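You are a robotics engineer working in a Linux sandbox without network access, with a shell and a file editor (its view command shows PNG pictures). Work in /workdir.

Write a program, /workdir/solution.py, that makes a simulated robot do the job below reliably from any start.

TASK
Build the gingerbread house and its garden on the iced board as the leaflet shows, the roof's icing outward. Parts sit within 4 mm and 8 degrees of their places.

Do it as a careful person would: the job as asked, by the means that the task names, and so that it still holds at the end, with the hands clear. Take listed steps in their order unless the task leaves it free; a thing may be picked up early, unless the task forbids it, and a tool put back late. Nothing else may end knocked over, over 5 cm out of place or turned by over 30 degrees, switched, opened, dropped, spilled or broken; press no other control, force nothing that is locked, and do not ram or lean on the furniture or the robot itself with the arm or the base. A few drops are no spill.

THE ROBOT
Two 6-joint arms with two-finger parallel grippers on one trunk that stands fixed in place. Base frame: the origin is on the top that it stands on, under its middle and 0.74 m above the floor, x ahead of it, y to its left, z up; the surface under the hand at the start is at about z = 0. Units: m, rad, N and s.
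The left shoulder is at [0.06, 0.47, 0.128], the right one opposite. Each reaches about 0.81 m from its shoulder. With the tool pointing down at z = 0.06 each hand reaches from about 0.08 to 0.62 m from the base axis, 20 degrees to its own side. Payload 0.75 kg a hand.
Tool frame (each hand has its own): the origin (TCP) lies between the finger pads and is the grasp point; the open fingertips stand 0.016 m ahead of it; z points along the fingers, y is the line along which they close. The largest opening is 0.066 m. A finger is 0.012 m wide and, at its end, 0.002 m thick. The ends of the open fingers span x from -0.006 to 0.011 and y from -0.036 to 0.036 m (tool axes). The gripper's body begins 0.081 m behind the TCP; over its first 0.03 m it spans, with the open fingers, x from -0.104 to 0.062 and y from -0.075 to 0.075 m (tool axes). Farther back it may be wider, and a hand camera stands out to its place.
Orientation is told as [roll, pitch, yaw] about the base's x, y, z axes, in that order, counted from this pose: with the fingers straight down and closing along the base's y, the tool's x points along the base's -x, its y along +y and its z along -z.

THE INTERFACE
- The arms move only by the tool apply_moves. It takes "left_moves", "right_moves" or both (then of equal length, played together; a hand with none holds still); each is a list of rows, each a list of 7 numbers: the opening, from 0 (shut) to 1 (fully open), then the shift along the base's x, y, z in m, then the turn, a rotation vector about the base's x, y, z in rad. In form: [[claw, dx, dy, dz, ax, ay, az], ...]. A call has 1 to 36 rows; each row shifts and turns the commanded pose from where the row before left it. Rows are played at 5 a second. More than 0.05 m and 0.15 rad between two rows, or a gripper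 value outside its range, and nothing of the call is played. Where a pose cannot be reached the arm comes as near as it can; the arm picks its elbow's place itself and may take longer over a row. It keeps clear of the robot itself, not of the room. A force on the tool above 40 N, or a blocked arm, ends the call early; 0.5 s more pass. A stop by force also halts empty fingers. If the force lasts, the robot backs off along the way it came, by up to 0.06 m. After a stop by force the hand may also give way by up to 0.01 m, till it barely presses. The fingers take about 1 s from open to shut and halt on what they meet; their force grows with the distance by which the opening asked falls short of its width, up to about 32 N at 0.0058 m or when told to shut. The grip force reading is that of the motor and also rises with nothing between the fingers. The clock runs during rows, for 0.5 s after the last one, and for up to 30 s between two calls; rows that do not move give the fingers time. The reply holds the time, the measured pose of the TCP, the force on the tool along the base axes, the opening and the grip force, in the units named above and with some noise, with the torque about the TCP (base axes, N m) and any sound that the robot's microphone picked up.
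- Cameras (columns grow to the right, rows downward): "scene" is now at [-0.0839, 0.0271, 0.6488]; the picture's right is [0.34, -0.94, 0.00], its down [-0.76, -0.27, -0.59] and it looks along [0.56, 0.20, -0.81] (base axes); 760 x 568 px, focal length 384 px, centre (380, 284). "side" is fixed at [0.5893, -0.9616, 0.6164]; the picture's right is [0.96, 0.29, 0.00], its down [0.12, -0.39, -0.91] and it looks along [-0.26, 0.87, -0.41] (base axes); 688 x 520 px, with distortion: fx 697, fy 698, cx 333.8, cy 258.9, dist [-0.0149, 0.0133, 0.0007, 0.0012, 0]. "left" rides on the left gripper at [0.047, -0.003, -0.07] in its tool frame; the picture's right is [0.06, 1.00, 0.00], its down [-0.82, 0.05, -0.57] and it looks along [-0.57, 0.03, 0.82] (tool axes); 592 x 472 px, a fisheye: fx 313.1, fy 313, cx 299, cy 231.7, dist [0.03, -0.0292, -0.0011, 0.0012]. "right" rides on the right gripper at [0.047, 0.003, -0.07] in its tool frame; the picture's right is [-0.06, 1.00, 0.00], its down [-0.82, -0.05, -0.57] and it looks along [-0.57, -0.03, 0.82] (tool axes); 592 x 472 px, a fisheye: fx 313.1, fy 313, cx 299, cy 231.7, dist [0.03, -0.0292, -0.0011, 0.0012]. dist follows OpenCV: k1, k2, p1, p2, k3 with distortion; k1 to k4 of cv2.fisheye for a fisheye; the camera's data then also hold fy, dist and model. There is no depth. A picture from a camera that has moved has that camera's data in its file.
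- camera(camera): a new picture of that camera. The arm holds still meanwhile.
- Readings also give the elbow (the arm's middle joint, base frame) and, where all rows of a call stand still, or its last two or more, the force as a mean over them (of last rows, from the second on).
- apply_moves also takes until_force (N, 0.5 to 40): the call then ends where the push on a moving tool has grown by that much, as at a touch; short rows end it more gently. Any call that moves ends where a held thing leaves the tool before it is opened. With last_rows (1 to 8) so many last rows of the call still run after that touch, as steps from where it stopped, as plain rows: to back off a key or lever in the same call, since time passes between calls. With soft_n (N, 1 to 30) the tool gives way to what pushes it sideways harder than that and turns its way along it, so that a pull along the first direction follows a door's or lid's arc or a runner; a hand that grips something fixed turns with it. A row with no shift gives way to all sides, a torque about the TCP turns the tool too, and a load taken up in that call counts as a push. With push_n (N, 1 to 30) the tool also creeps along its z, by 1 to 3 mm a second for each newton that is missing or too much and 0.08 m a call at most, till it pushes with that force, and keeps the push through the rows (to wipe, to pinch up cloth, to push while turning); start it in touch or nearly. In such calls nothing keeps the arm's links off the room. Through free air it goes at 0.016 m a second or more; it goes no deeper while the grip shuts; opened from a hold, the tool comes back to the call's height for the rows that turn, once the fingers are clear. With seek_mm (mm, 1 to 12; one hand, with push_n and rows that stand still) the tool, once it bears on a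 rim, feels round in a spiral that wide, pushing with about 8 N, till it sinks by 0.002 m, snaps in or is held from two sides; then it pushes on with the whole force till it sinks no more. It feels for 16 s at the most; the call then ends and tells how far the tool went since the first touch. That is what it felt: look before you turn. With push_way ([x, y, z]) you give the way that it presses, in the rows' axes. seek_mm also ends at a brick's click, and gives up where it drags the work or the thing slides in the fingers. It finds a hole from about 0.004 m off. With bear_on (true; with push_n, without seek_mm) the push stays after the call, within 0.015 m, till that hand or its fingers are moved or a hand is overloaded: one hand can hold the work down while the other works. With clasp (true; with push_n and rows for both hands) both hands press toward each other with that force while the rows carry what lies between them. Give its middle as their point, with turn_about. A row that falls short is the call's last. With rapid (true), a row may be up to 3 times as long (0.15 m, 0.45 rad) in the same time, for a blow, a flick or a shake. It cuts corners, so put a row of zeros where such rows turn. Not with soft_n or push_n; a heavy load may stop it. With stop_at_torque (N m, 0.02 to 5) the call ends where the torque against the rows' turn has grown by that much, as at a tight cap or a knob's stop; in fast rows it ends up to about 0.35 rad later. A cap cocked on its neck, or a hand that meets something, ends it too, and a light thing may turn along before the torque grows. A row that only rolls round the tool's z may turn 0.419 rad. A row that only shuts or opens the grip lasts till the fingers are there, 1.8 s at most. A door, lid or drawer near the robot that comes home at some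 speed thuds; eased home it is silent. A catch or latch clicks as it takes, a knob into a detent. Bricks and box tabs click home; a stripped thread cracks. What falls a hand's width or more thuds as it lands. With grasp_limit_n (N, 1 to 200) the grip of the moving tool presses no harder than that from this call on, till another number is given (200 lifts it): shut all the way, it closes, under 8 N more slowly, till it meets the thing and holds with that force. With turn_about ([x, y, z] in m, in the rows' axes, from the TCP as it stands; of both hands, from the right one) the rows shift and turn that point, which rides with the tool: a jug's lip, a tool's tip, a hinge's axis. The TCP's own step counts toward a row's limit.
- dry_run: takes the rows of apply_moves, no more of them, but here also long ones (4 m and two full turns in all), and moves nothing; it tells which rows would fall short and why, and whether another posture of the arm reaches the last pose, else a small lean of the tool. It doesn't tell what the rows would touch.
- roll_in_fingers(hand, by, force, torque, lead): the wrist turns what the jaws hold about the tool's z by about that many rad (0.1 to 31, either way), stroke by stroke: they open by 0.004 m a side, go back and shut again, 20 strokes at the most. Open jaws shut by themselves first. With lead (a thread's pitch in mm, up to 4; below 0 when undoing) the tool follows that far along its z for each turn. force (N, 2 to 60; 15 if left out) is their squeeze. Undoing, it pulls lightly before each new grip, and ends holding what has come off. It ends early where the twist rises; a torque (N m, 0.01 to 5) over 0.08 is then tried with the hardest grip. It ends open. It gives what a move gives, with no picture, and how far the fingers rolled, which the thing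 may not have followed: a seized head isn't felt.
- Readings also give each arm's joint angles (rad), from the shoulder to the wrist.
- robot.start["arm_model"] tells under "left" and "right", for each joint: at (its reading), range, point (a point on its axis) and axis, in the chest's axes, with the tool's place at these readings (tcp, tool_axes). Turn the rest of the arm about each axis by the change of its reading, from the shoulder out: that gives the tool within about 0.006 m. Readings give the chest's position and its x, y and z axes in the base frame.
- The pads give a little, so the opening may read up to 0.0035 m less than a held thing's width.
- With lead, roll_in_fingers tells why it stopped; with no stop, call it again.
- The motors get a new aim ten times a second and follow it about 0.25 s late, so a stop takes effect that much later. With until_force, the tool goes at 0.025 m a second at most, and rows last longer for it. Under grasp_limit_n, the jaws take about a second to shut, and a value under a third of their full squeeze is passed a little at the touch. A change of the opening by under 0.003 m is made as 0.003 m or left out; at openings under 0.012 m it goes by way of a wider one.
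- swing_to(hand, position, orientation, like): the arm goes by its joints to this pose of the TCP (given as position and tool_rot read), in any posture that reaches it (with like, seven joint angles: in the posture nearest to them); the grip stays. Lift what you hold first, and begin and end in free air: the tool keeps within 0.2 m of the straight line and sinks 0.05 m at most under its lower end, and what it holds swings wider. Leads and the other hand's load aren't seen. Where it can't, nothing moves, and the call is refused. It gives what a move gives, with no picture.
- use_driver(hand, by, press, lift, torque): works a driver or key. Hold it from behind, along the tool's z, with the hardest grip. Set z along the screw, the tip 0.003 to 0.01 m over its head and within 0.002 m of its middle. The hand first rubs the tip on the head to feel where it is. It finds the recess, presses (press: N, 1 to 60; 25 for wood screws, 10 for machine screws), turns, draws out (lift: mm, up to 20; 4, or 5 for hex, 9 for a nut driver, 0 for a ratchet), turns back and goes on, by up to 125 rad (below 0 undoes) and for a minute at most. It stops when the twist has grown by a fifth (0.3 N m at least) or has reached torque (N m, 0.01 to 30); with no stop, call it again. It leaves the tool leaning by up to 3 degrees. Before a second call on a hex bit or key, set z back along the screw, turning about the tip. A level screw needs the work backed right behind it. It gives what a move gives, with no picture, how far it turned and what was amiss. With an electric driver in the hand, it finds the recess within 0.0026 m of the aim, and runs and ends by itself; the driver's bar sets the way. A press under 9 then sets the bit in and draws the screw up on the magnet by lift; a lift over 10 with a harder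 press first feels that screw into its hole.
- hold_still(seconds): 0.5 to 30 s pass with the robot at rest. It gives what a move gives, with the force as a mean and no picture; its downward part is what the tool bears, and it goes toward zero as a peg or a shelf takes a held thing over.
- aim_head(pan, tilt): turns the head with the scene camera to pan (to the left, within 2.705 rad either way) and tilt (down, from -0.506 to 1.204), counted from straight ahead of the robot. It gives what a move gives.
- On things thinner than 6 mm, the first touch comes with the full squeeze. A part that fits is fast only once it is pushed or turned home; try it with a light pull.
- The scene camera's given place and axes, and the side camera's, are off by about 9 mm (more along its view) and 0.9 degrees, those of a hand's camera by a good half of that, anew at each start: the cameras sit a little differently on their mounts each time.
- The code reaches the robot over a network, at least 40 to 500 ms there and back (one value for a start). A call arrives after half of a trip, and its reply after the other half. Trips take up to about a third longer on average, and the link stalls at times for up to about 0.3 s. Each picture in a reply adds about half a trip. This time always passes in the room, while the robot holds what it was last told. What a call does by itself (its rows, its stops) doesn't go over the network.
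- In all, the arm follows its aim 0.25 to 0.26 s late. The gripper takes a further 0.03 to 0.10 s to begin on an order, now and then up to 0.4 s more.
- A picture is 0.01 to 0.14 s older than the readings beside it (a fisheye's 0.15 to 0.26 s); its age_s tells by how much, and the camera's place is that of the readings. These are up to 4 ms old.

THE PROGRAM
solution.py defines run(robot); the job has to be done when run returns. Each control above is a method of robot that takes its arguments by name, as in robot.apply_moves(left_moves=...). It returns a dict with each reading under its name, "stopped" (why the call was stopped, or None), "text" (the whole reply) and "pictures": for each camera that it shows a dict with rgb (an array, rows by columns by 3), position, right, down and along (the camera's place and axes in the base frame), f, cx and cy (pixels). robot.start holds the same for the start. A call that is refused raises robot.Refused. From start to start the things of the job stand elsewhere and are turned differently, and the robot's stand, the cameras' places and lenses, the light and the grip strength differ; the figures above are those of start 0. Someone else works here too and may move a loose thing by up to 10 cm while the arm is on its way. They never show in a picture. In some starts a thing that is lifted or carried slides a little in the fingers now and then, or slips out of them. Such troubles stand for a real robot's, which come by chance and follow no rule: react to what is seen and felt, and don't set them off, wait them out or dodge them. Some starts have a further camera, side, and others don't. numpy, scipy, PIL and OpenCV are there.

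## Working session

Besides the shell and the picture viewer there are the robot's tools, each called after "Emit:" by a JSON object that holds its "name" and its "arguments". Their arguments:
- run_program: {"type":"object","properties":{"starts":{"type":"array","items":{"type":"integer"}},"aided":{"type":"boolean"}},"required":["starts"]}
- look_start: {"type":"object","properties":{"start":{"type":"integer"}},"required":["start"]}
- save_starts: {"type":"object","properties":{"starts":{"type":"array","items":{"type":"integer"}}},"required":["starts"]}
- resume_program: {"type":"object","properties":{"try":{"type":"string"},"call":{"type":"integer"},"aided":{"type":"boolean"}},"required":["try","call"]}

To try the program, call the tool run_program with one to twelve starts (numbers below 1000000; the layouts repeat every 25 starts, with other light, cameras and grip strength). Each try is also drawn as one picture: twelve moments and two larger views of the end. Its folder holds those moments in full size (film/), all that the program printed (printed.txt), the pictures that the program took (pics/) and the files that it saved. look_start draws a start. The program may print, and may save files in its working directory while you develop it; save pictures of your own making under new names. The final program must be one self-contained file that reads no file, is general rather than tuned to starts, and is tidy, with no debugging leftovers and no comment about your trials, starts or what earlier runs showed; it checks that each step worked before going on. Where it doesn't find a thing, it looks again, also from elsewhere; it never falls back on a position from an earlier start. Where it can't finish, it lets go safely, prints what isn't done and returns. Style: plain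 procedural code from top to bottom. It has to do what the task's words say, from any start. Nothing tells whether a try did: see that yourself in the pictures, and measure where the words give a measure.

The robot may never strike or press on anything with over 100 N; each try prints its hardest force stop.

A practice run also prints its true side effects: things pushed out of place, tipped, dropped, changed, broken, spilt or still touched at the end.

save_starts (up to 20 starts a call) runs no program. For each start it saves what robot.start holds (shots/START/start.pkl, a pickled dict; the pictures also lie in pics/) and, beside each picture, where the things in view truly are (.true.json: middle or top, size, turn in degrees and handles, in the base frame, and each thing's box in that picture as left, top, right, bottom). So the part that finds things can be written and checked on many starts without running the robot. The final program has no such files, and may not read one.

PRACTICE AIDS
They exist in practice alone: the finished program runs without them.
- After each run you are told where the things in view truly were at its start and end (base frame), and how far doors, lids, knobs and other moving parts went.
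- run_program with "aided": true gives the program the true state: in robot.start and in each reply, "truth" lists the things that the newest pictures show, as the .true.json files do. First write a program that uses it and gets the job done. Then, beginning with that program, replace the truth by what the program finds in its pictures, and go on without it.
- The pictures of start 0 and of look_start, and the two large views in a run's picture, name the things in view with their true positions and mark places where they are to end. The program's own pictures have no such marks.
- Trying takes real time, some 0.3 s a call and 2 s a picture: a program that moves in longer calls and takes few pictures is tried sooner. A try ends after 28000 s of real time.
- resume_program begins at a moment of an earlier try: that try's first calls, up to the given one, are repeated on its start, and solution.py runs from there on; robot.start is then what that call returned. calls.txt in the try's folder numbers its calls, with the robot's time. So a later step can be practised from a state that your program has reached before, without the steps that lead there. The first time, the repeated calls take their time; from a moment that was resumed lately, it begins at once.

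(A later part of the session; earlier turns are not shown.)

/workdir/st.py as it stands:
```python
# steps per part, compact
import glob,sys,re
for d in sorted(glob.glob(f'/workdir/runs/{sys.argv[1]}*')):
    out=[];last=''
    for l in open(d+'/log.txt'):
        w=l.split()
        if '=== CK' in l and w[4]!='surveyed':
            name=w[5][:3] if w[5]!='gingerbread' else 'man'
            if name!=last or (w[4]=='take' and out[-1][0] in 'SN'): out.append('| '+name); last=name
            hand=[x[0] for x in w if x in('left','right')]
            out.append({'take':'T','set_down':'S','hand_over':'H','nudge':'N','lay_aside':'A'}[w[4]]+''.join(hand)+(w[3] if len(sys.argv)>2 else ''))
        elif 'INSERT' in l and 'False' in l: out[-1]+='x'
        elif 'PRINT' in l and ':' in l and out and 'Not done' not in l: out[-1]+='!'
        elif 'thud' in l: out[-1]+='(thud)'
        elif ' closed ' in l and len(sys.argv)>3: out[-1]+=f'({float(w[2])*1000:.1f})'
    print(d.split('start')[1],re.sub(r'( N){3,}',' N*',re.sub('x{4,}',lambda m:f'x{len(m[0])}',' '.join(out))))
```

Emit:
{"name": "run_program", "arguments": {"starts": [7009,7117,7205,7306,7407,7510,7613,7714,7818,7919,8021,8122]}}

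```text
start 7009: the program ran to its end; ended at 1348 s after 630 calls; force stops 0; side effects: none; picture: runs/030_start7009/film.png
truly, at the start (base frame, m): iced house board middle [0.33, 0.137, 0.008], turned -90.0 degrees; gingerbread side wall middle [0.233, 0.452, 0.048], turned -114.0 degrees; gingerbread roof panel middle [0.307, 0.42, 0.05], turned -114.0 degrees; gingerbread door gable middle [0.38, 0.388, 0.07], turned -114.0 degrees; lower tree half middle [0.33, -0.063, 0.042], turned -90.0 degrees; pointed tree half middle [0.375, -0.063, 0.051], turned -90.0 degrees; gingerbread side wall middle [0.27, 0.436, 0.048], turned -114.0 degrees; gingerbread roof panel middle [0.343, 0.404, 0.05], turned -114.0 degrees; gingerbread window gable middle [0.417, 0.372, 0.07], turned -114.0 degrees; lower tree half middle [0.33, -0.147, 0.042], turned -90.0 degrees; pointed tree half middle [0.375, -0.147, 0.051], turned -92.0 degrees; gingerbread man middle [0.285, -0.061, 0.047], turned -90.0 degrees; gingerbread fence middle [0.285, -0.141, 0.034], turned -90.0 degrees; lollipop middle [0.185, 0.057, 0.009], turned 170.0 degrees; lollipop middle [0.386, -0.199, 0.02], turned 178.0 degrees; striped candy stick middle [0.235, -0.105, 0.03], turned -90.0 degrees
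truly, at the end (base frame, m): iced house board middle [0.33, 0.137, 0.008], turned -90.0 degrees; gingerbread side wall middle [0.362, 0.18, 0.048], turned 179.0 degrees; gingerbread roof panel middle [0.36, 0.17, 0.114], turned 180.0 degrees; gingerbread door gable middle [0.318, 0.137, 0.078], turned 90.0 degrees; lower tree half middle [0.352, 0.243, 0.037], turned -91.0 degrees; pointed tree half middle [0.352, 0.243, 0.054], turned -1.0 degrees; gingerbread side wall middle [0.361, 0.093, 0.048], turned 0.0 degrees; gingerbread roof panel middle [0.361, 0.103, 0.115], turned 0.0 degrees; gingerbread window gable middle [0.405, 0.136, 0.078], turned -90.0 degrees; lower tree half middle [0.349, 0.029, 0.037], turned 89.0 degrees; pointed tree half middle [0.35, 0.03, 0.054], turned -1.0 degrees; gingerbread man middle [0.256, 0.194, 0.043], turned -91.0 degrees; gingerbread fence middle [0.254, 0.079, 0.03], turned 90.0 degrees; lollipop middle [0.259, 0.253, 0.043], turned 9.0 degrees; lollipop middle [0.258, 0.016, 0.043], turned 118.0 degrees; striped candy stick middle [0.36, 0.136, 0.149], turned 180.0 degrees
The house and its garden are built.
calls 630 real 1770 cpu 185 sim 1347.7

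start 7117: the program ran to its end; ended at 1483 s after 668 calls; force stops 0; side effects: none; picture: runs/030_start7117/film.png
truly, at the start (base frame, m): iced house board middle [0.292, 0.142, 0.008], turned -88.0 degrees; gingerbread side wall middle [0.249, 0.481, 0.048], turned -106.0 degrees; gingerbread roof panel middle [0.326, 0.46, 0.05], turned -106.0 degrees; gingerbread door gable middle [0.403, 0.438, 0.07], turned -106.0 degrees; lower tree half middle [0.245, -0.078, 0.042], turned -83.0 degrees; pointed tree half middle [0.29, -0.073, 0.051], turned -83.0 degrees; gingerbread side wall middle [0.288, 0.471, 0.048], turned -106.0 degrees; gingerbread roof panel middle [0.365, 0.449, 0.05], turned -106.0 degrees; gingerbread window gable middle [0.442, 0.428, 0.07], turned -106.0 degrees; lower tree half middle [0.255, -0.161, 0.042], turned -83.0 degrees; pointed tree half middle [0.3, -0.156, 0.051], turned -83.0 degrees; gingerbread man middle [0.201, -0.081, 0.047], turned -83.0 degrees; gingerbread fence middle [0.21, -0.161, 0.034], turned -83.0 degrees; lollipop middle [0.309, 0.256, 0.025], turned -24.0 degrees; lollipop middle [0.406, -0.01, 0.009], turned -41.0 degrees; striped candy stick middle [0.156, -0.131, 0.03], turned -83.0 degrees
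truly, at the end (base frame, m): iced house board middle [0.292, 0.142, 0.008], turned -88.0 degrees; gingerbread side wall middle [0.323, 0.186, 0.048], turned 2.0 degrees; gingerbread roof panel middle [0.322, 0.176, 0.115], turned -178.0 degrees; gingerbread door gable middle [0.281, 0.141, 0.078], turned -88.0 degrees; lower tree half middle [0.308, 0.249, 0.037], turned -88.0 degrees; pointed tree half middle [0.309, 0.249, 0.054], turned -178.0 degrees; gingerbread side wall middle [0.325, 0.1, 0.048], turned 2.0 degrees; gingerbread roof panel middle [0.325, 0.109, 0.114], turned 2.0 degrees; gingerbread window gable middle [0.367, 0.144, 0.078], turned 92.0 degrees; lower tree half middle [0.315, 0.035, 0.037], turned -88.0 degrees; pointed tree half middle [0.316, 0.035, 0.054], turned 2.0 degrees; gingerbread man middle [0.216, 0.196, 0.043], turned -88.0 degrees; gingerbread fence middle [0.218, 0.082, 0.03], turned 92.0 degrees; lollipop middle [0.216, 0.255, 0.043], turned -28.0 degrees; lollipop middle [0.225, 0.018, 0.043], turned -57.0 degrees; striped candy stick middle [0.324, 0.142, 0.149], turned -178.0 degrees
The house and its garden are built.
calls 668 real 1956 cpu 200 sim 1482.8

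start 7205: the program ran to its end; ended at 1570 s after 718 calls; force stops 1, the hardest at 40 N; side effects: none; picture: runs/030_start7205/film.png
truly, at the start (base frame, m): iced house board middle [0.303, 0.161, 0.008], turned -86.0 degrees; gingerbread side wall middle [0.236, 0.464, 0.048], turned -93.0 degrees; gingerbread roof panel middle [0.316, 0.46, 0.05], turned -93.0 degrees; gingerbread door gable middle [0.396, 0.457, 0.07], turned -93.0 degrees; lower tree half middle [0.291, -0.119, 0.042], turned -68.0 degrees; pointed tree half middle [0.332, -0.102, 0.051], turned -68.0 degrees; gingerbread side wall middle [0.276, 0.462, 0.048], turned -93.0 degrees; gingerbread roof panel middle [0.356, 0.458, 0.05], turned -93.0 degrees; gingerbread window gable middle [0.436, 0.455, 0.07], turned -93.0 degrees; lower tree half middle [0.323, -0.197, 0.042], turned -68.0 degrees; pointed tree half middle [0.365, -0.18, 0.051], turned -68.0 degrees; gingerbread man middle [0.248, -0.135, 0.047], turned -68.0 degrees; gingerbread fence middle [0.279, -0.209, 0.034], turned -68.0 degrees; lollipop middle [0.457, -0.188, 0.009], turned 12.0 degrees; lollipop middle [0.437, 0.042, 0.009], turned 144.0 degrees; striped candy stick middle [0.219, -0.195, 0.03], turned -68.0 degrees
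truly, at the end (base frame, m): iced house board middle [0.303, 0.16, 0.008], turned -86.0 degrees; gingerbread side wall middle [0.332, 0.205, 0.048], turned 5.0 degrees; gingerbread roof panel middle [0.332, 0.196, 0.114], turned -175.0 degrees; gingerbread door gable middle [0.292, 0.159, 0.078], turned -85.0 degrees; lower tree half middle [0.315, 0.268, 0.037], turned -85.0 degrees; pointed tree half middle [0.314, 0.269, 0.054], turned 5.0 degrees; gingerbread side wall middle [0.339, 0.119, 0.048], turned 5.0 degrees; gingerbread roof panel middle [0.339, 0.13, 0.114], turned 5.0 degrees; gingerbread window gable middle [0.377, 0.166, 0.078], turned 95.0 degrees; lower tree half middle [0.332, 0.056, 0.037], turned 95.0 degrees; pointed tree half middle [0.331, 0.055, 0.054], turned 4.0 degrees; gingerbread man middle [0.225, 0.212, 0.043], turned -86.0 degrees; gingerbread fence middle [0.234, 0.098, 0.03], turned 94.0 degrees; lollipop middle [0.222, 0.27, 0.043], turned -89.0 degrees; lollipop middle [0.241, 0.033, 0.043], turned -24.0 degrees; striped candy stick middle [0.334, 0.163, 0.149], turned 5.0 degrees
door gable: the left arm was stopped: stopped in row 10 (left hand): the force on the tool passed its limit at 40 N (the readings are from after the stop); the commanded pose is now the measured one
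The house and its garden are built.
calls 718 real 2089 cpu 189 sim 1569.9

start 7306: the program ran to its end; ended at 1538 s after 674 calls; force stops 0; side effects: none; picture: runs/030_start7306/film.png
truly, at the start (base frame, m): iced house board middle [0.241, 0.242, 0.008], turned -179.0 degrees; gingerbread side wall middle [0.262, 0.487, 0.048], turned -81.0 degrees; gingerbread roof panel middle [0.341, 0.5, 0.05], turned -81.0 degrees; gingerbread door gable middle [0.419, 0.513, 0.07], turned -81.0 degrees; lower tree half middle [0.268, -0.057, 0.042], turned -78.0 degrees; pointed tree half middle [0.312, -0.048, 0.051], turned -78.0 degrees; gingerbread side wall middle [0.301, 0.493, 0.048], turned -81.0 degrees; gingerbread roof panel middle [0.38, 0.506, 0.05], turned -81.0 degrees; gingerbread window gable middle [0.459, 0.519, 0.07], turned -81.0 degrees; lower tree half middle [0.285, -0.139, 0.042], turned -78.0 degrees; pointed tree half middle [0.329, -0.13, 0.051], turned -78.0 degrees; gingerbread man middle [0.223, -0.065, 0.047], turned -78.0 degrees; gingerbread fence middle [0.24, -0.143, 0.034], turned -78.0 degrees; lollipop middle [0.482, 0.278, 0.009], turned -53.0 degrees; lollipop middle [0.154, 0.052, 0.009], turned -44.0 degrees; striped candy stick middle [0.184, -0.119, 0.03], turned -78.0 degrees
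truly, at the end (base frame, m): iced house board middle [0.241, 0.242, 0.008], turned -179.0 degrees; gingerbread side wall middle [0.284, 0.21, 0.048], turned 92.0 degrees; gingerbread roof panel middle [0.275, 0.21, 0.114], turned 92.0 degrees; gingerbread door gable middle [0.24, 0.252, 0.078], turned -178.0 degrees; lower tree half middle [0.348, 0.224, 0.037], turned -179.0 degrees; pointed tree half middle [0.349, 0.225, 0.054], turned 92.0 degrees; gingerbread side wall middle [0.198, 0.208, 0.048], turned -88.0 degrees; gingerbread roof panel middle [0.208, 0.211, 0.114], turned -88.0 degrees; gingerbread window gable middle [0.243, 0.166, 0.078], turned 2.0 degrees; lower tree half middle [0.135, 0.22, 0.037], turned 1.0 degrees; pointed tree half middle [0.136, 0.219, 0.054], turned -89.0 degrees; gingerbread man middle [0.297, 0.317, 0.043], turned -178.0 degrees; gingerbread fence middle [0.238, -0.143, 0.034], turned -78.0 degrees; lollipop middle [0.354, 0.317, 0.043], turned 53.0 degrees; lollipop middle [0.117, 0.311, 0.043], turned 9.0 degrees; striped candy stick middle [0.241, 0.209, 0.149], turned -88.0 degrees
fence: no way was found to bring it to its place
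fence: no way was found to bring it to its place
fence: no way was found to bring it to its place
fence: no way was found to bring it to its place
fence: no way was found to bring it to its place
fence: no way was found to bring it to its place
fence: no way was found to bring it to its place
fence: no way was found to bring it to its place
fence: no way was found to bring it to its place
fence: no way was found to bring it to its place
Not done: fence
calls 674 real 2022 cpu 254 sim 1538.3

start 7407: the program ran to its end; ended at 1574 s after 730 calls; force stops 0; side effects: none; picture: runs/030_start7407/film.png
truly, at the start (base frame, m): iced house board middle [0.271, 0.187, 0.008], turned 169.0 degrees; gingerbread side wall middle [0.197, 0.448, 0.048], turned -83.0 degrees; gingerbread roof panel middle [0.277, 0.457, 0.05], turned -83.0 degrees; gingerbread door gable middle [0.356, 0.466, 0.07], turned -83.0 degrees; lower tree half middle [0.305, -0.097, 0.042], turned -70.0 degrees; pointed tree half middle [0.348, -0.082, 0.051], turned -70.0 degrees; gingerbread side wall middle [0.237, 0.452, 0.048], turned -83.0 degrees; gingerbread roof panel middle [0.316, 0.461, 0.05], turned -83.0 degrees; gingerbread window gable middle [0.396, 0.47, 0.07], turned -83.0 degrees; lower tree half middle [0.334, -0.176, 0.042], turned -70.0 degrees; pointed tree half middle [0.376, -0.161, 0.051], turned -70.0 degrees; gingerbread man middle [0.262, -0.111, 0.047], turned -70.0 degrees; gingerbread fence middle [0.289, -0.186, 0.034], turned -70.0 degrees; lollipop middle [0.425, 0.126, 0.009], turned -166.0 degrees; lollipop middle [0.147, 0.005, 0.009], turned 120.0 degrees; striped candy stick middle [0.23, -0.169, 0.03], turned -70.0 degrees
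truly, at the end (base frame, m): iced house board middle [0.271, 0.187, 0.008], turned 169.0 degrees; gingerbread side wall middle [0.308, 0.147, 0.048], turned -100.0 degrees; gingerbread roof panel middle [0.299, 0.149, 0.114], turned 79.0 degrees; gingerbread door gable middle [0.274, 0.197, 0.078], turned -11.0 degrees; lower tree half middle [0.372, 0.148, 0.037], turned 171.0 degrees; pointed tree half middle [0.371, 0.149, 0.054], turned 80.0 degrees; gingerbread side wall middle [0.223, 0.163, 0.048], turned 79.0 degrees; gingerbread roof panel middle [0.233, 0.161, 0.114], turned -101.0 degrees; gingerbread window gable middle [0.258, 0.112, 0.078], turned -11.0 degrees; lower tree half middle [0.162, 0.187, 0.037], turned -11.0 degrees; pointed tree half middle [0.162, 0.186, 0.054], turned 79.0 degrees; gingerbread man middle [0.341, 0.251, 0.043], turned 169.0 degrees; gingerbread fence middle [0.227, 0.27, 0.03], turned -11.0 degrees; lollipop middle [0.398, 0.237, 0.043], turned 96.0 degrees; lollipop middle [0.165, 0.279, 0.043], turned 153.0 degrees; striped candy stick middle [0.266, 0.157, 0.149], turned 79.0 degrees
The house and its garden are built.
calls 730 real 2079 cpu 203 sim 1574.2

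start 7510: the program ran to its end; ended at 1666 s after 721 calls; force stops 0; side effects: none; picture: runs/030_start7510/film.png
truly, at the start (base frame, m): iced house board middle [0.302, 0.17, 0.008], turned 12.0 degrees; gingerbread side wall middle [0.201, 0.437, 0.048], turned -100.0 degrees; gingerbread roof panel middle [0.28, 0.423, 0.05], turned -100.0 degrees; gingerbread door gable middle [0.358, 0.409, 0.07], turned -100.0 degrees; lower tree half middle [0.261, -0.106, 0.042], turned -85.0 degrees; pointed tree half middle [0.306, -0.103, 0.051], turned -85.0 degrees; gingerbread side wall middle [0.24, 0.43, 0.048], turned -100.0 degrees; gingerbread roof panel middle [0.319, 0.416, 0.05], turned -100.0 degrees; gingerbread window gable middle [0.398, 0.402, 0.07], turned -100.0 degrees; lower tree half middle [0.267, -0.19, 0.042], turned -85.0 degrees; pointed tree half middle [0.312, -0.186, 0.051], turned -85.0 degrees; gingerbread man middle [0.216, -0.108, 0.047], turned -85.0 degrees; gingerbread fence middle [0.222, -0.187, 0.034], turned -85.0 degrees; lollipop middle [0.494, -0.078, 0.009], turned 23.0 degrees; lollipop middle [0.516, -0.214, 0.009], turned 161.0 degrees; striped candy stick middle [0.169, -0.155, 0.03], turned -85.0 degrees
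truly, at the end (base frame, m): iced house board middle [0.302, 0.17, 0.008], turned 12.0 degrees; gingerbread side wall middle [0.253, 0.193, 0.048], turned -78.0 degrees; gingerbread roof panel middle [0.263, 0.195, 0.115], turned -77.0 degrees; gingerbread door gable middle [0.305, 0.16, 0.078], turned 12.0 degrees; lower tree half middle [0.193, 0.166, 0.037], turned 12.0 degrees; pointed tree half middle [0.193, 0.166, 0.054], turned -77.0 degrees; gingerbread side wall middle [0.337, 0.211, 0.048], turned -78.0 degrees; gingerbread roof panel middle [0.328, 0.209, 0.115], turned 103.0 degrees; gingerbread window gable middle [0.286, 0.244, 0.078], turned 12.0 degrees; lower tree half middle [0.402, 0.212, 0.037], turned -168.0 degrees; pointed tree half middle [0.402, 0.212, 0.054], turned -78.0 degrees; gingerbread man middle [0.261, 0.084, 0.043], turned 12.0 degrees; gingerbread fence middle [0.374, 0.11, 0.03], turned -168.0 degrees; lollipop middle [0.204, 0.076, 0.043], turned 163.0 degrees; lollipop middle [0.436, 0.126, 0.043], turned -136.0 degrees; striped candy stick middle [0.295, 0.202, 0.149], turned -77.0 degrees
The house and its garden are built.
calls 721 real 2117 cpu 193 sim 1665.4

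start 7613: the program ran to its end; ended at 1651 s after 718 calls; force stops 0; side effects: none; picture: runs/030_start7613/film.png
truly, at the start (base frame, m): iced house board middle [0.173, 0.163, 0.008], turned 93.0 degrees; gingerbread side wall middle [0.201, 0.424, 0.048], turned -91.0 degrees; gingerbread roof panel middle [0.281, 0.422, 0.05], turned -91.0 degrees; gingerbread door gable middle [0.361, 0.42, 0.07], turned -91.0 degrees; lower tree half middle [0.257, -0.1, 0.042], turned -80.0 degrees; pointed tree half middle [0.302, -0.092, 0.051], turned -80.0 degrees; gingerbread side wall middle [0.241, 0.423, 0.048], turned -91.0 degrees; gingerbread roof panel middle [0.321, 0.421, 0.05], turned -91.0 degrees; gingerbread window gable middle [0.401, 0.419, 0.07], turned -91.0 degrees; lower tree half middle [0.272, -0.183, 0.042], turned -80.0 degrees; pointed tree half middle [0.317, -0.175, 0.051], turned -80.0 degrees; gingerbread man middle [0.213, -0.106, 0.047], turned -80.0 degrees; gingerbread fence middle [0.227, -0.185, 0.034], turned -80.0 degrees; lollipop middle [0.398, 0.017, 0.009], turned 111.0 degrees; lollipop middle [0.324, 0.071, 0.009], turned -176.0 degrees; striped candy stick middle [0.171, -0.158, 0.03], turned -80.0 degrees
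truly, at the end (base frame, m): iced house board middle [0.173, 0.163, 0.008], turned 93.0 degrees; gingerbread side wall middle [0.143, 0.117, 0.048], turned 3.0 degrees; gingerbread roof panel middle [0.144, 0.126, 0.114], turned 3.0 degrees; gingerbread door gable middle [0.184, 0.161, 0.078], turned 93.0 degrees; lower tree half middle [0.16, 0.054, 0.037], turned -87.0 degrees; pointed tree half middle [0.159, 0.055, 0.054], turned 3.0 degrees; gingerbread side wall middle [0.138, 0.203, 0.048], turned -177.0 degrees; gingerbread roof panel middle [0.138, 0.192, 0.114], turned -177.0 degrees; gingerbread window gable middle [0.098, 0.156, 0.078], turned -87.0 degrees; lower tree half middle [0.146, 0.268, 0.037], turned 93.0 degrees; pointed tree half middle [0.146, 0.268, 0.054], turned -177.0 degrees; gingerbread man middle [0.251, 0.11, 0.043], turned 93.0 degrees; gingerbread fence middle [0.245, 0.224, 0.03], turned -87.0 degrees; lollipop middle [0.251, 0.051, 0.043], turned -130.0 degrees; lollipop middle [0.238, 0.288, 0.043], turned -178.0 degrees; striped candy stick middle [0.143, 0.159, 0.149], turned -177.0 degrees
The house and its garden are built.
calls 718 real 2200 cpu 204 sim 1650.6

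start 7714: the program ran to its end; ended at 2313 s after 965 calls; force stops 0; side effects: none; picture: runs/030_start7714/film.png
truly, at the start (base frame, m): iced house board middle [0.313, 0.172, 0.008], turned -88.0 degrees; gingerbread side wall middle [0.263, 0.468, 0.048], turned -103.0 degrees; gingerbread roof panel middle [0.341, 0.45, 0.05], turned -103.0 degrees; gingerbread door gable middle [0.419, 0.432, 0.07], turned -103.0 degrees; lower tree half middle [0.356, -0.086, 0.042], turned -94.0 degrees; pointed tree half middle [0.401, -0.09, 0.051], turned -94.0 degrees; gingerbread side wall middle [0.302, 0.459, 0.048], turned -103.0 degrees; gingerbread roof panel middle [0.38, 0.441, 0.05], turned -103.0 degrees; gingerbread window gable middle [0.458, 0.423, 0.07], turned -103.0 degrees; lower tree half middle [0.35, -0.17, 0.042], turned -94.0 degrees; pointed tree half middle [0.395, -0.173, 0.051], turned -94.0 degrees; gingerbread man middle [0.311, -0.081, 0.047], turned -94.0 degrees; gingerbread fence middle [0.305, -0.161, 0.034], turned -94.0 degrees; lollipop middle [0.465, 0.215, 0.009], turned 94.0 degrees; lollipop middle [0.162, -0.114, 0.009], turned -51.0 degrees; striped candy stick middle [0.258, -0.121, 0.03], turned -94.0 degrees
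truly, at the end (base frame, m): iced house board middle [0.313, 0.172, 0.008], turned -88.0 degrees; gingerbread side wall middle [0.348, 0.22, 0.056], turned 3.0 degrees; gingerbread roof panel middle [0.341, 0.45, 0.05], turned -103.0 degrees; gingerbread door gable middle [0.307, 0.175, 0.083], turned -87.0 degrees; lower tree half middle [0.329, 0.278, 0.037], turned -88.0 degrees; pointed tree half middle [0.329, 0.279, 0.054], turned -178.0 degrees; gingerbread side wall middle [0.353, 0.136, 0.054], turned 5.0 degrees; gingerbread roof panel middle [0.38, 0.441, 0.05], turned -103.0 degrees; gingerbread window gable middle [0.161, 0.073, 0.062], turned -83.0 degrees; lower tree half middle [0.336, 0.066, 0.037], turned -89.0 degrees; pointed tree half middle [0.337, 0.066, 0.054], turned -179.0 degrees; gingerbread man middle [0.236, 0.226, 0.043], turned -88.0 degrees; gingerbread fence middle [0.239, 0.111, 0.03], turned 92.0 degrees; lollipop middle [0.237, 0.285, 0.043], turned 109.0 degrees; lollipop middle [0.245, 0.048, 0.043], turned -126.0 degrees; striped candy stick middle [0.258, -0.121, 0.03], turned -94.0 degrees
window gable: it can't be seen over its place
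window gable: it can't be seen over its place
window gable: it can't be seen over its place
window gable: it can't be seen over its place
window gable: it can't be seen over its place
window gable: it can't be seen over its place
window gable: it can't be seen over its place
window gable: it can't be seen over its place
window gable: it can't be seen over its place
window gable: it can't be seen over its place
side wall: it sits wrongly under other parts
side wall: it sits wrongly under other parts
side wall: it sits wrongly under other parts
side wall: it sits wrongly under other parts
side wall: it sits wrongly under other parts
side wall: it sits wrongly under other parts
side wall: it sits wrongly under other parts
side wall: it sits wrongly under other parts
side wall: it sits wrongly under other parts
side wall: it sits wrongly under other parts
side wall: it sits wrongly under other parts
side wall: it sits wrongly under other parts
side wall: it sits wrongly under other parts
side wall: it sits wrongly under other parts
side wall: it sits wrongly under other parts
side wall: it sits wrongly under other parts
side wall: it sits wrongly under other parts
side wall: it sits wrongly under other parts
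side wall: it sits wrongly under other parts
side wall: it sits wrongly under other parts
Stopped: too much has gone wrong
Not done: side wall, side wall, door gable, window gable, roof panel, roof panel, candy stick
calls 965 real 2943 cpu 353 sim 2312.5

start 7818: the program ran to its end; ended at 1601 s after 664 calls; force stops 0; side effects: none; picture: runs/030_start7818/film.png
truly, at the start (base frame, m): iced house board middle [0.253, 0.166, 0.008], turned -23.0 degrees; gingerbread side wall middle [0.213, 0.449, 0.048], turned -95.0 degrees; gingerbread roof panel middle [0.293, 0.443, 0.05], turned -95.0 degrees; gingerbread door gable middle [0.372, 0.437, 0.07], turned -95.0 degrees; lower tree half middle [0.271, -0.074, 0.042], turned -103.0 degrees; pointed tree half middle [0.315, -0.084, 0.051], turned -103.0 degrees; gingerbread side wall middle [0.253, 0.446, 0.048], turned -95.0 degrees; gingerbread roof panel middle [0.333, 0.44, 0.05], turned -95.0 degrees; gingerbread window gable middle [0.412, 0.434, 0.07], turned -95.0 degrees; lower tree half middle [0.252, -0.156, 0.042], turned -103.0 degrees; pointed tree half middle [0.296, -0.165, 0.051], turned -103.0 degrees; gingerbread man middle [0.227, -0.062, 0.047], turned -103.0 degrees; gingerbread fence middle [0.21, -0.14, 0.034], turned -103.0 degrees; lollipop middle [0.085, 0.014, 0.009], turned -157.0 degrees; lollipop middle [0.482, -0.1, 0.009], turned 42.0 degrees; striped candy stick middle [0.169, -0.094, 0.03], turned -103.0 degrees
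truly, at the end (base frame, m): iced house board middle [0.254, 0.165, 0.008], turned -23.0 degrees; gingerbread side wall middle [0.227, 0.212, 0.048], turned -114.0 degrees; gingerbread roof panel middle [0.236, 0.208, 0.114], turned -113.0 degrees; gingerbread door gable middle [0.249, 0.155, 0.078], turned -23.0 degrees; lower tree half middle [0.164, 0.225, 0.037], turned -23.0 degrees; pointed tree half middle [0.164, 0.225, 0.054], turned 66.0 degrees; gingerbread side wall middle [0.305, 0.178, 0.048], turned 66.0 degrees; gingerbread roof panel middle [0.297, 0.182, 0.114], turned 67.0 degrees; gingerbread window gable middle [0.283, 0.234, 0.078], turned -23.0 degrees; lower tree half middle [0.359, 0.142, 0.037], turned 157.0 degrees; pointed tree half middle [0.359, 0.142, 0.054], turned -113.0 degrees; gingerbread man middle [0.172, 0.12, 0.043], turned -23.0 degrees; gingerbread fence middle [0.278, 0.072, 0.03], turned 157.0 degrees; lollipop middle [0.119, 0.144, 0.043], turned 158.0 degrees; lollipop middle [0.338, 0.052, 0.043], turned 112.0 degrees; striped candy stick middle [0.266, 0.194, 0.149], turned -113.0 degrees
The house and its garden are built.
calls 664 real 2032 cpu 187 sim 1601.3

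start 7919: the program ran to its end; ended at 1811 s after 813 calls; force stops 0; side effects: none; picture: runs/030_start7919/film.png
truly, at the start (base frame, m): iced house board middle [0.359, 0.143, 0.008], turned -88.0 degrees; gingerbread side wall middle [0.21, 0.466, 0.048], turned -101.0 degrees; gingerbread roof panel middle [0.288, 0.45, 0.05], turned -101.0 degrees; gingerbread door gable middle [0.367, 0.435, 0.07], turned -101.0 degrees; lower tree half middle [0.322, -0.104, 0.042], turned -101.0 degrees; pointed tree half middle [0.366, -0.112, 0.051], turned -101.0 degrees; gingerbread side wall middle [0.249, 0.458, 0.048], turned -101.0 degrees; gingerbread roof panel middle [0.327, 0.443, 0.05], turned -101.0 degrees; gingerbread window gable middle [0.406, 0.428, 0.07], turned -101.0 degrees; lower tree half middle [0.306, -0.187, 0.042], turned -101.0 degrees; pointed tree half middle [0.351, -0.195, 0.051], turned -101.0 degrees; gingerbread man middle [0.278, -0.094, 0.047], turned -101.0 degrees; gingerbread fence middle [0.263, -0.172, 0.034], turned -101.0 degrees; lollipop middle [0.148, -0.141, 0.009], turned -2.0 degrees; lollipop middle [0.445, -0.203, 0.009], turned 161.0 degrees; striped candy stick middle [0.221, -0.128, 0.03], turned -101.0 degrees
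truly, at the end (base frame, m): iced house board middle [0.36, 0.142, 0.008], turned -88.0 degrees; gingerbread side wall middle [0.39, 0.186, 0.048], turned -178.0 degrees; gingerbread roof panel middle [0.39, 0.176, 0.115], turned -178.0 degrees; gingerbread door gable middle [0.349, 0.141, 0.078], turned -88.0 degrees; lower tree half middle [0.376, 0.249, 0.037], turned -88.0 degrees; pointed tree half middle [0.375, 0.25, 0.054], turned 2.0 degrees; gingerbread side wall middle [0.394, 0.1, 0.048], turned -178.0 degrees; gingerbread roof panel middle [0.394, 0.11, 0.115], turned 2.0 degrees; gingerbread window gable middle [0.435, 0.145, 0.078], turned -88.0 degrees; lower tree half middle [0.383, 0.037, 0.037], turned 92.0 degrees; pointed tree half middle [0.383, 0.037, 0.054], turned 2.0 degrees; gingerbread man middle [0.283, 0.196, 0.043], turned -88.0 degrees; gingerbread fence middle [0.286, 0.082, 0.03], turned 92.0 degrees; lollipop middle [0.284, 0.256, 0.043], turned -110.0 degrees; lollipop middle [0.292, 0.018, 0.043], turned -2.0 degrees; striped candy stick middle [0.391, 0.143, 0.149], turned 2.0 degrees
lower tree half: it doesn't go in
The house and its garden are built.
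calls 813 real 2388 cpu 206 sim 1810.9

start 8021: the program ran to its end; ended at 1910 s after 869 calls; force stops 0; side effects: gb foot0 broken; picture: runs/030_start8021/film.png
truly, at the start (base frame, m): iced house board middle [0.283, 0.221, 0.008], turned -90.0 degrees; gingerbread side wall middle [0.214, 0.465, 0.048], turned -92.0 degrees; gingerbread roof panel middle [0.294, 0.463, 0.05], turned -92.0 degrees; gingerbread door gable middle [0.374, 0.46, 0.07], turned -92.0 degrees; lower tree half middle [0.316, -0.034, 0.042], turned -86.0 degrees; pointed tree half middle [0.361, -0.031, 0.051], turned -86.0 degrees; gingerbread side wall middle [0.254, 0.464, 0.048], turned -92.0 degrees; gingerbread roof panel middle [0.334, 0.461, 0.05], turned -92.0 degrees; gingerbread window gable middle [0.414, 0.459, 0.07], turned -92.0 degrees; lower tree half middle [0.322, -0.118, 0.042], turned -86.0 degrees; pointed tree half middle [0.367, -0.115, 0.051], turned -86.0 degrees; gingerbread man middle [0.271, -0.035, 0.047], turned -86.0 degrees; gingerbread fence middle [0.276, -0.115, 0.034], turned -86.0 degrees; lollipop middle [0.16, -0.07, 0.009], turned 168.0 degrees; lollipop middle [0.456, 0.162, 0.009], turned -78.0 degrees; striped candy stick middle [0.224, -0.082, 0.03], turned -86.0 degrees
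truly, at the end (base frame, m): iced house board middle [0.283, 0.221, 0.008], turned -90.0 degrees; gingerbread side wall middle [0.315, 0.263, 0.048], turned 180.0 degrees; gingerbread roof panel middle [0.315, 0.253, 0.114], turned -179.0 degrees; gingerbread door gable middle [0.272, 0.219, 0.078], turned 90.0 degrees; lower tree half middle [0.257, 0.325, 0.019], turned -91.0 degrees; pointed tree half middle [0.303, 0.326, 0.054], turned 180.0 degrees; gingerbread side wall middle [0.315, 0.177, 0.048], turned 180.0 degrees; gingerbread roof panel middle [0.317, 0.187, 0.114], turned 1.0 degrees; gingerbread window gable middle [0.359, 0.22, 0.078], turned -90.0 degrees; lower tree half middle [0.303, 0.114, 0.037], turned 90.0 degrees; pointed tree half middle [0.303, 0.113, 0.054], turned 180.0 degrees; gingerbread man middle [0.209, 0.278, 0.043], turned -90.0 degrees; gingerbread fence middle [0.207, 0.163, 0.03], turned 90.0 degrees; lollipop middle [0.212, 0.336, 0.043], turned 94.0 degrees; lollipop middle [0.21, 0.099, 0.043], turned -16.0 degrees; striped candy stick middle [0.315, 0.22, 0.149], turned -179.0 degrees
lower tree half: it can't be found
lower tree half: it can't be found
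lower tree half: it can't be found
Not done: lower tree half
calls 869 real 2429 cpu 272 sim 1910.2

start 8122: the program ran to its end; ended at 1658 s after 692 calls; force stops 0; side effects: none; picture: runs/030_start8122/film.png
truly, at the start (base frame, m): iced house board middle [0.342, 0.205, 0.008], turned 86.0 degrees; gingerbread side wall middle [0.198, 0.446, 0.048], turned -83.0 degrees; gingerbread roof panel middle [0.278, 0.455, 0.05], turned -83.0 degrees; gingerbread door gable middle [0.357, 0.464, 0.07], turned -83.0 degrees; lower tree half middle [0.306, -0.025, 0.042], turned -90.0 degrees; pointed tree half middle [0.351, -0.025, 0.051], turned -90.0 degrees; gingerbread side wall middle [0.238, 0.45, 0.048], turned -83.0 degrees; gingerbread roof panel middle [0.317, 0.46, 0.05], turned -83.0 degrees; gingerbread window gable middle [0.397, 0.469, 0.07], turned -83.0 degrees; lower tree half middle [0.306, -0.109, 0.042], turned -90.0 degrees; pointed tree half middle [0.351, -0.109, 0.051], turned -90.0 degrees; gingerbread man middle [0.26, -0.023, 0.047], turned -90.0 degrees; gingerbread fence middle [0.261, -0.103, 0.034], turned -90.0 degrees; lollipop middle [0.192, 0.066, 0.009], turned 162.0 degrees; lollipop middle [0.341, -0.17, 0.009], turned -82.0 degrees; striped candy stick middle [0.211, -0.067, 0.03], turned -90.0 degrees
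truly, at the end (base frame, m): iced house board middle [0.342, 0.205, 0.008], turned 86.0 degrees; gingerbread side wall middle [0.307, 0.163, 0.048], turned -4.0 degrees; gingerbread roof panel middle [0.309, 0.173, 0.114], turned -4.0 degrees; gingerbread door gable middle [0.352, 0.204, 0.078], turned -94.0 degrees; lower tree half middle [0.315, 0.098, 0.037], turned 86.0 degrees; pointed tree half middle [0.315, 0.099, 0.054], turned 176.0 degrees; gingerbread side wall middle [0.312, 0.249, 0.048], turned -4.0 degrees; gingerbread roof panel middle [0.312, 0.239, 0.114], turned 176.0 degrees; gingerbread window gable middle [0.266, 0.209, 0.078], turned -94.0 degrees; lower tree half middle [0.328, 0.312, 0.037], turned -94.0 degrees; pointed tree half middle [0.329, 0.313, 0.054], turned 176.0 degrees; gingerbread man middle [0.413, 0.141, 0.043], turned 87.0 degrees; gingerbread fence middle [0.421, 0.256, 0.03], turned -94.0 degrees; lollipop middle [0.405, 0.084, 0.043], turned 76.0 degrees; lollipop middle [0.421, 0.321, 0.043], turned 113.0 degrees; striped candy stick middle [0.31, 0.206, 0.149], turned 176.0 degrees
The house and its garden are built.
calls 692 real 2090 cpu 209 sim 1657.8
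```

```bash
cd /workdir; python3 st.py 030 c; grep -n "=== CK\|PRINT\|REPLY\|RESULT\|INSERT" runs/030_start7714/log.txt | head -50 | cut -c1-170
```

```text
7009 | sid Tl63 Sl74 | sid Tl98 Sl108 | doo Tl132 Sl142 | win Tl169 Sl179 | roo Tl205 Sl215 | roo Tl239 Sl249 | can Tl272 Sl283 | low Tl301 Sl316 | low Tr344 Sr355 | poi Tl381 Sl394 | poi Tr423 Sr434 | man Tl454 Sl470 | fen Tr496 Sr508x | yel Tr552 Sr563 | red Tl584 Sl597
7117 | red Tl44 A55 | sid Tl60 Sl70 | sid Tl93 Sl104 | doo Tl129 Sl139 | win Tl164 Sl176 | roo Tl200 Sl210 | roo Tl228 Sl238 | can Tl260 Sl274 | low Tl294 Sl306 | low Tr331 Sr342 | poi Tl367 Sl379 | poi Tr404 Sr415 | man Tl443 Sl456x | fen Tr501 Sr511xx | yel Tr577 Sr591 | red Tl618 Sl629
7205 | sid Tl47 Sl58 | sid Tl81 Sl91 | doo Tl117 Sl128! Sl148 | win Tl175 Sl185 | roo Tl212 Sl222 | roo Tl244 Sl254 | can Tl276 Sl290 | low Tl311 Sl326 | low Tr350 Sr360 | poi Tl388 Sl402 | poi Tr431 Sr444 | man Tl466 Sl479xx | fen Tr539 Sr551x | yel Tr595 Sr607 | red Tr629 H641 Sl669
7306 | sid Tl43 Sl53 | sid Tl78 Sl90 | doo Tl115 Sl126 | win Tl148 Sl157 | roo Tl184 Sl195 | roo Tl217 Sl227 | can Tl248 Sl259 | low Tl279 Sl290 | low Tr313 H324 H344 H364 Sl383 | poi Tl406 Sl418 | poi Tl439 Sl455 | man Tl484 Sl497!!!!!!!!!! | yel Tr519 H530 Sl550 | red Tl569 H582 H604 Sl625
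7407 | sid Tl44 Sl54 | sid Tl80 Sl90 | doo Tl115 Sl125 | win Tl149 Sl162 | roo Tl189 Sl199 | roo Tl222 Sl233 | can Tr254 Sr266 | low Tl290 Sl305 | low Tr330 H341 H361 H382 Sl401x | poi Tl443 Sl459 | poi Tr489 Sr503xx | man Tl562 Sl576 | fen Tl601 Sl616 | yel Tl641 Sl657 | red Tl684 Sl699
7510 | sid Tl60 Sl70 | sid Tl95 Sl105 | doo Tl129 Sl140 | win Tl162 Sl173 | roo Tl199 Sl209 | roo Tl230 Sl240 | can Tl261 Sl271 | low Tl294 Sl309 | low Tr332 H342 H362 H381 Sl401 | poi Tl422 Sl437 | poi Tr461 H473 Sl495 | man Tl518 Sl531 | fen Tl554 Sl569 | yel Tr594 H604 Sl625xx | red Tl677 Sl689
7613 | sid Tl43 Sl53 | sid Tl76 Sl86 | doo Tl107 Sl117 | win Tl139 Sl149 | roo Tl176 Sl187 | roo Tl205 Sl215 | can Tr236 Sr247 | low Tr269 Sr279xxx | low Tr357 H368 H391 H412 Sl432 | poi Tr456 Sr466 | poi Tl491 Sl502 | man Tr526 Sr540 | fen Tl564 Sl577 | yel Tl603 Sl616 | red Tr636 H649 Sl669
7714 | sid Tl41 Sl51 | sid Tl76 Sl86 | doo Tl111 Sl121 | win Tl141 Sl151xx! Sl218! Sl252! Sl283! Sl316! Sl350! Sl383! Sl420! Sl451! Sl483! A514 | low Tl520 Sl530 | low Tr563 Sr575 | poi Tl602 Sl615 | poi Tr639 Sr651 | man Tl678 Sl691 | fen Tr716 Sr726 | yel Tr750 Sr762 | red Tl785 H799 H821 Sl840!!!!!!!!!!!!!!!!!!!!!
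7818 | sid Tl45 Sl56 | sid Tl80 Sl90 | doo Tl114 Sl125 | win Tl151 Sl161 | roo Tl185 Sl195 | roo Tl216 Sl227 | can Tl250 Sl261 | low Tl280 Sl293xx | low Tl355 Sl368 | poi Tl393 Sl406 | poi Tr429 Sr439 | man Tl467 Sl482 | fen Tl507 Sl520 | yel Tr544 H556 Sl577 | red Tr599 H609 Sl633
7919 | sid Tl43 Sl54 | sid Tl78 Sl89 | doo Tl115 Sl126x | win Tl166 Sl176 | roo Tl202 Sl212 | roo Tl237 Sl247 | can Tl270 Sl285 | low Tl307 Sl323x6! Sl448 | low Tr470 Sr482 | poi Tl509 Sl522 | poi Tr549 Sr560 | man Tl586 Sl601x | fen Tr645 Sr657 | yel Tr682 H696 Sl721 | red Tr742 H754 Sl776
167:[41] === CK 41 surveyed t 219
168:[41] === CK 41 take side wall left grip [  0.3   0.   68.7   0.  180.    0. ] cost 0.3 t 267
180:[51] === CK 51 set_down side wall left q [-0.7  0.2  1.9  0.   1.1 -0.8] t 306
205:[72] INSERT side wall True [ 0.9 -0.6  0.3  0.3 -0.1 -0.3]
211:[76] RESULT side wall  [0.4 1.  0.2] 0.1 true 
212:[76] === CK 76 take side wall left grip [  0.3   0.   68.7 180.    0.    0. ] cost 0.3 t 366
224:[86] === CK 86 set_down side wall left q [-0.9  0.3  1.6 -0.   1.2  2.2] t 388
249:[107] INSERT side wall True [ 1.1 -0.8  0.9 -0.3 -0.1  0.4]
255:[111] RESULT side wall  [0.1 0.6 0.3] 0.5 true 
256:[111] === CK 111 take door gable left grip [  1.1   0.  110.3   0.  180.    0. ] cost 0.3 t 446
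268:[121] === CK 121 set_down door gable left q [-0.9  0.1  1.7  0.   1.3  0.6] t 464
286:[134] INSERT door gable True [ 0.4  0.5 -0.   0.1 -0.4 -0.1]
296:[141] RESULT door gable  [0.5 0.3 0.2] 0.5 true 
297:[141] === CK 141 take window gable left grip [  0.9   0.  110.2 180.    0.    0. ] cost 0.2 t 513
309:[151] === CK 151 set_down window gable left q [-0.7  0.3  1.5  0.   1.4 -2.3] t 531
331:[169] INSERT window gable False [20.1  2.4 24.8  2.3 -3.1 -0.8]
354:[187] INSERT window gable False [19.3  3.5 26.7  2.7 -3.5 -0.1]
398:[218] PRINT window gable: it can't be seen over its place
399:[218] === CK 218 set_down window gable left q [-0.8  0.4  1.4  0.1  1.5  0.7] t 735
443:[252] PRINT window gable: it can't be seen over its place
444:[252] === CK 252 set_down window gable left q [-0.8  0.4  1.4  0.1  1.5  0.7] t 841
488:[283] PRINT window gable: it can't be seen over its place
489:[283] === CK 283 set_down window gable left q [-0.8  0.4  1.4  0.1  1.5  0.7] t 924
534:[316] PRINT window gable: it can't be seen over its place
535:[316] === CK 316 set_down window gable left q [-0.8  0.4  1.4  0.1  1.5  0.7] t 1040
580:[350] PRINT window gable: it can't be seen over its place
581:[350] === CK 350 set_down window gable left q [-0.8  0.4  1.4  0.1  1.5  0.7] t 1175
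624:[383] PRINT window gable: it can't be seen over its place
625:[383] === CK 383 set_down window gable left q [-0.8  0.4  1.4  0.1  1.5  0.7] t 1315
672:[420] PRINT window gable: it can't be seen over its place
673:[420] === CK 420 set_down window gable left q [-0.8  0.4  1.4  0.1  1.5  0.7] t 1454
716:[451] PRINT window gable: it can't be seen over its place
717:[451] === CK 451 set_down window gable left q [-0.8  0.4  1.4  0.1  1.5  0.7] t 1579
762:[483] PRINT window gable: it can't be seen over its place
763:[483] === CK 483 set_down window gable left q [-0.8  0.4  1.4  0.1  1.5  0.7] t 1695
807:[514] PRINT window gable: it can't be seen over its place
808:[514] === CK 514 lay_aside window gable t 1828
814:[520] === CK 520 take lower tree half left grip [  4.    0.   32.5   0.  150.    0. ] cost 1.0 t 1862
826:[530] === CK 530 set_down lower tree half left q [-0.3 -0.   2.3 -0.7  0.8  1.7] t 1886
861:[559] INSERT lower tree half True [ 0.8  0.2  0.8  0.1 -0.2  0.5]
867:[563] RESULT lower tree half  [ 0.4 -0.   0.5] 0.5 true 
868:[563] === CK 563 take lower tree half right grip [ -1.    0.   31.8 178.5   0.   23.5] cost 0.8 t 1972
881:[575] === CK 575 set_down lower tree half right q [1.1 0.8 0.9 0.1 1.2 2.5] t 1998
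906:[598] INSERT lower tree half True [ 0.6  0.3  0.8 -0.2  1.2  0. ]
912:[602] RESULT lower tree half  [-0.6 -0.5  0.5] 0.3 true 
913:[602] === CK 602 take pointed tree half left grip [   0.    0.   64.   -0. -140.   -0.] cost 0.8 t 2087
928:[615] === CK 615 set_down pointed tree half left q [-0.4  0.4  1.6 -0.3  1.7 -0.4] t 2114
950:[633] INSERT pointed tree half True [ 0.9 -0.6  1.2 -0.4 -0.5 -0.3]
959:[639] RESULT pointed tree half  [-0.1 -0.1  0.6] 0.5 true 
960:[639] === CK 639 take pointed tree half right grip [  0.   0.  64.   0. 140.   0.] cost 0.9 t 2175Traceback (most recent call last):
  File "/workdir/st.py", line 11, in <module>
    out.append({'take':'T','set_down':'S','hand_over':'H','nudge':'N','lay_aside':'A'}[w[4]]+''.join(hand)+(w[3] if len(sys.argv)>2 else ''))
               ~~~~~~~~~~~~~~~~~~~~~~~~~~~~~~~~~~~~~~~~~~~~~~~~~~~~~~~~~~~~~~~~~~~~~~~^^^^^^
KeyError: 'find_again'
```

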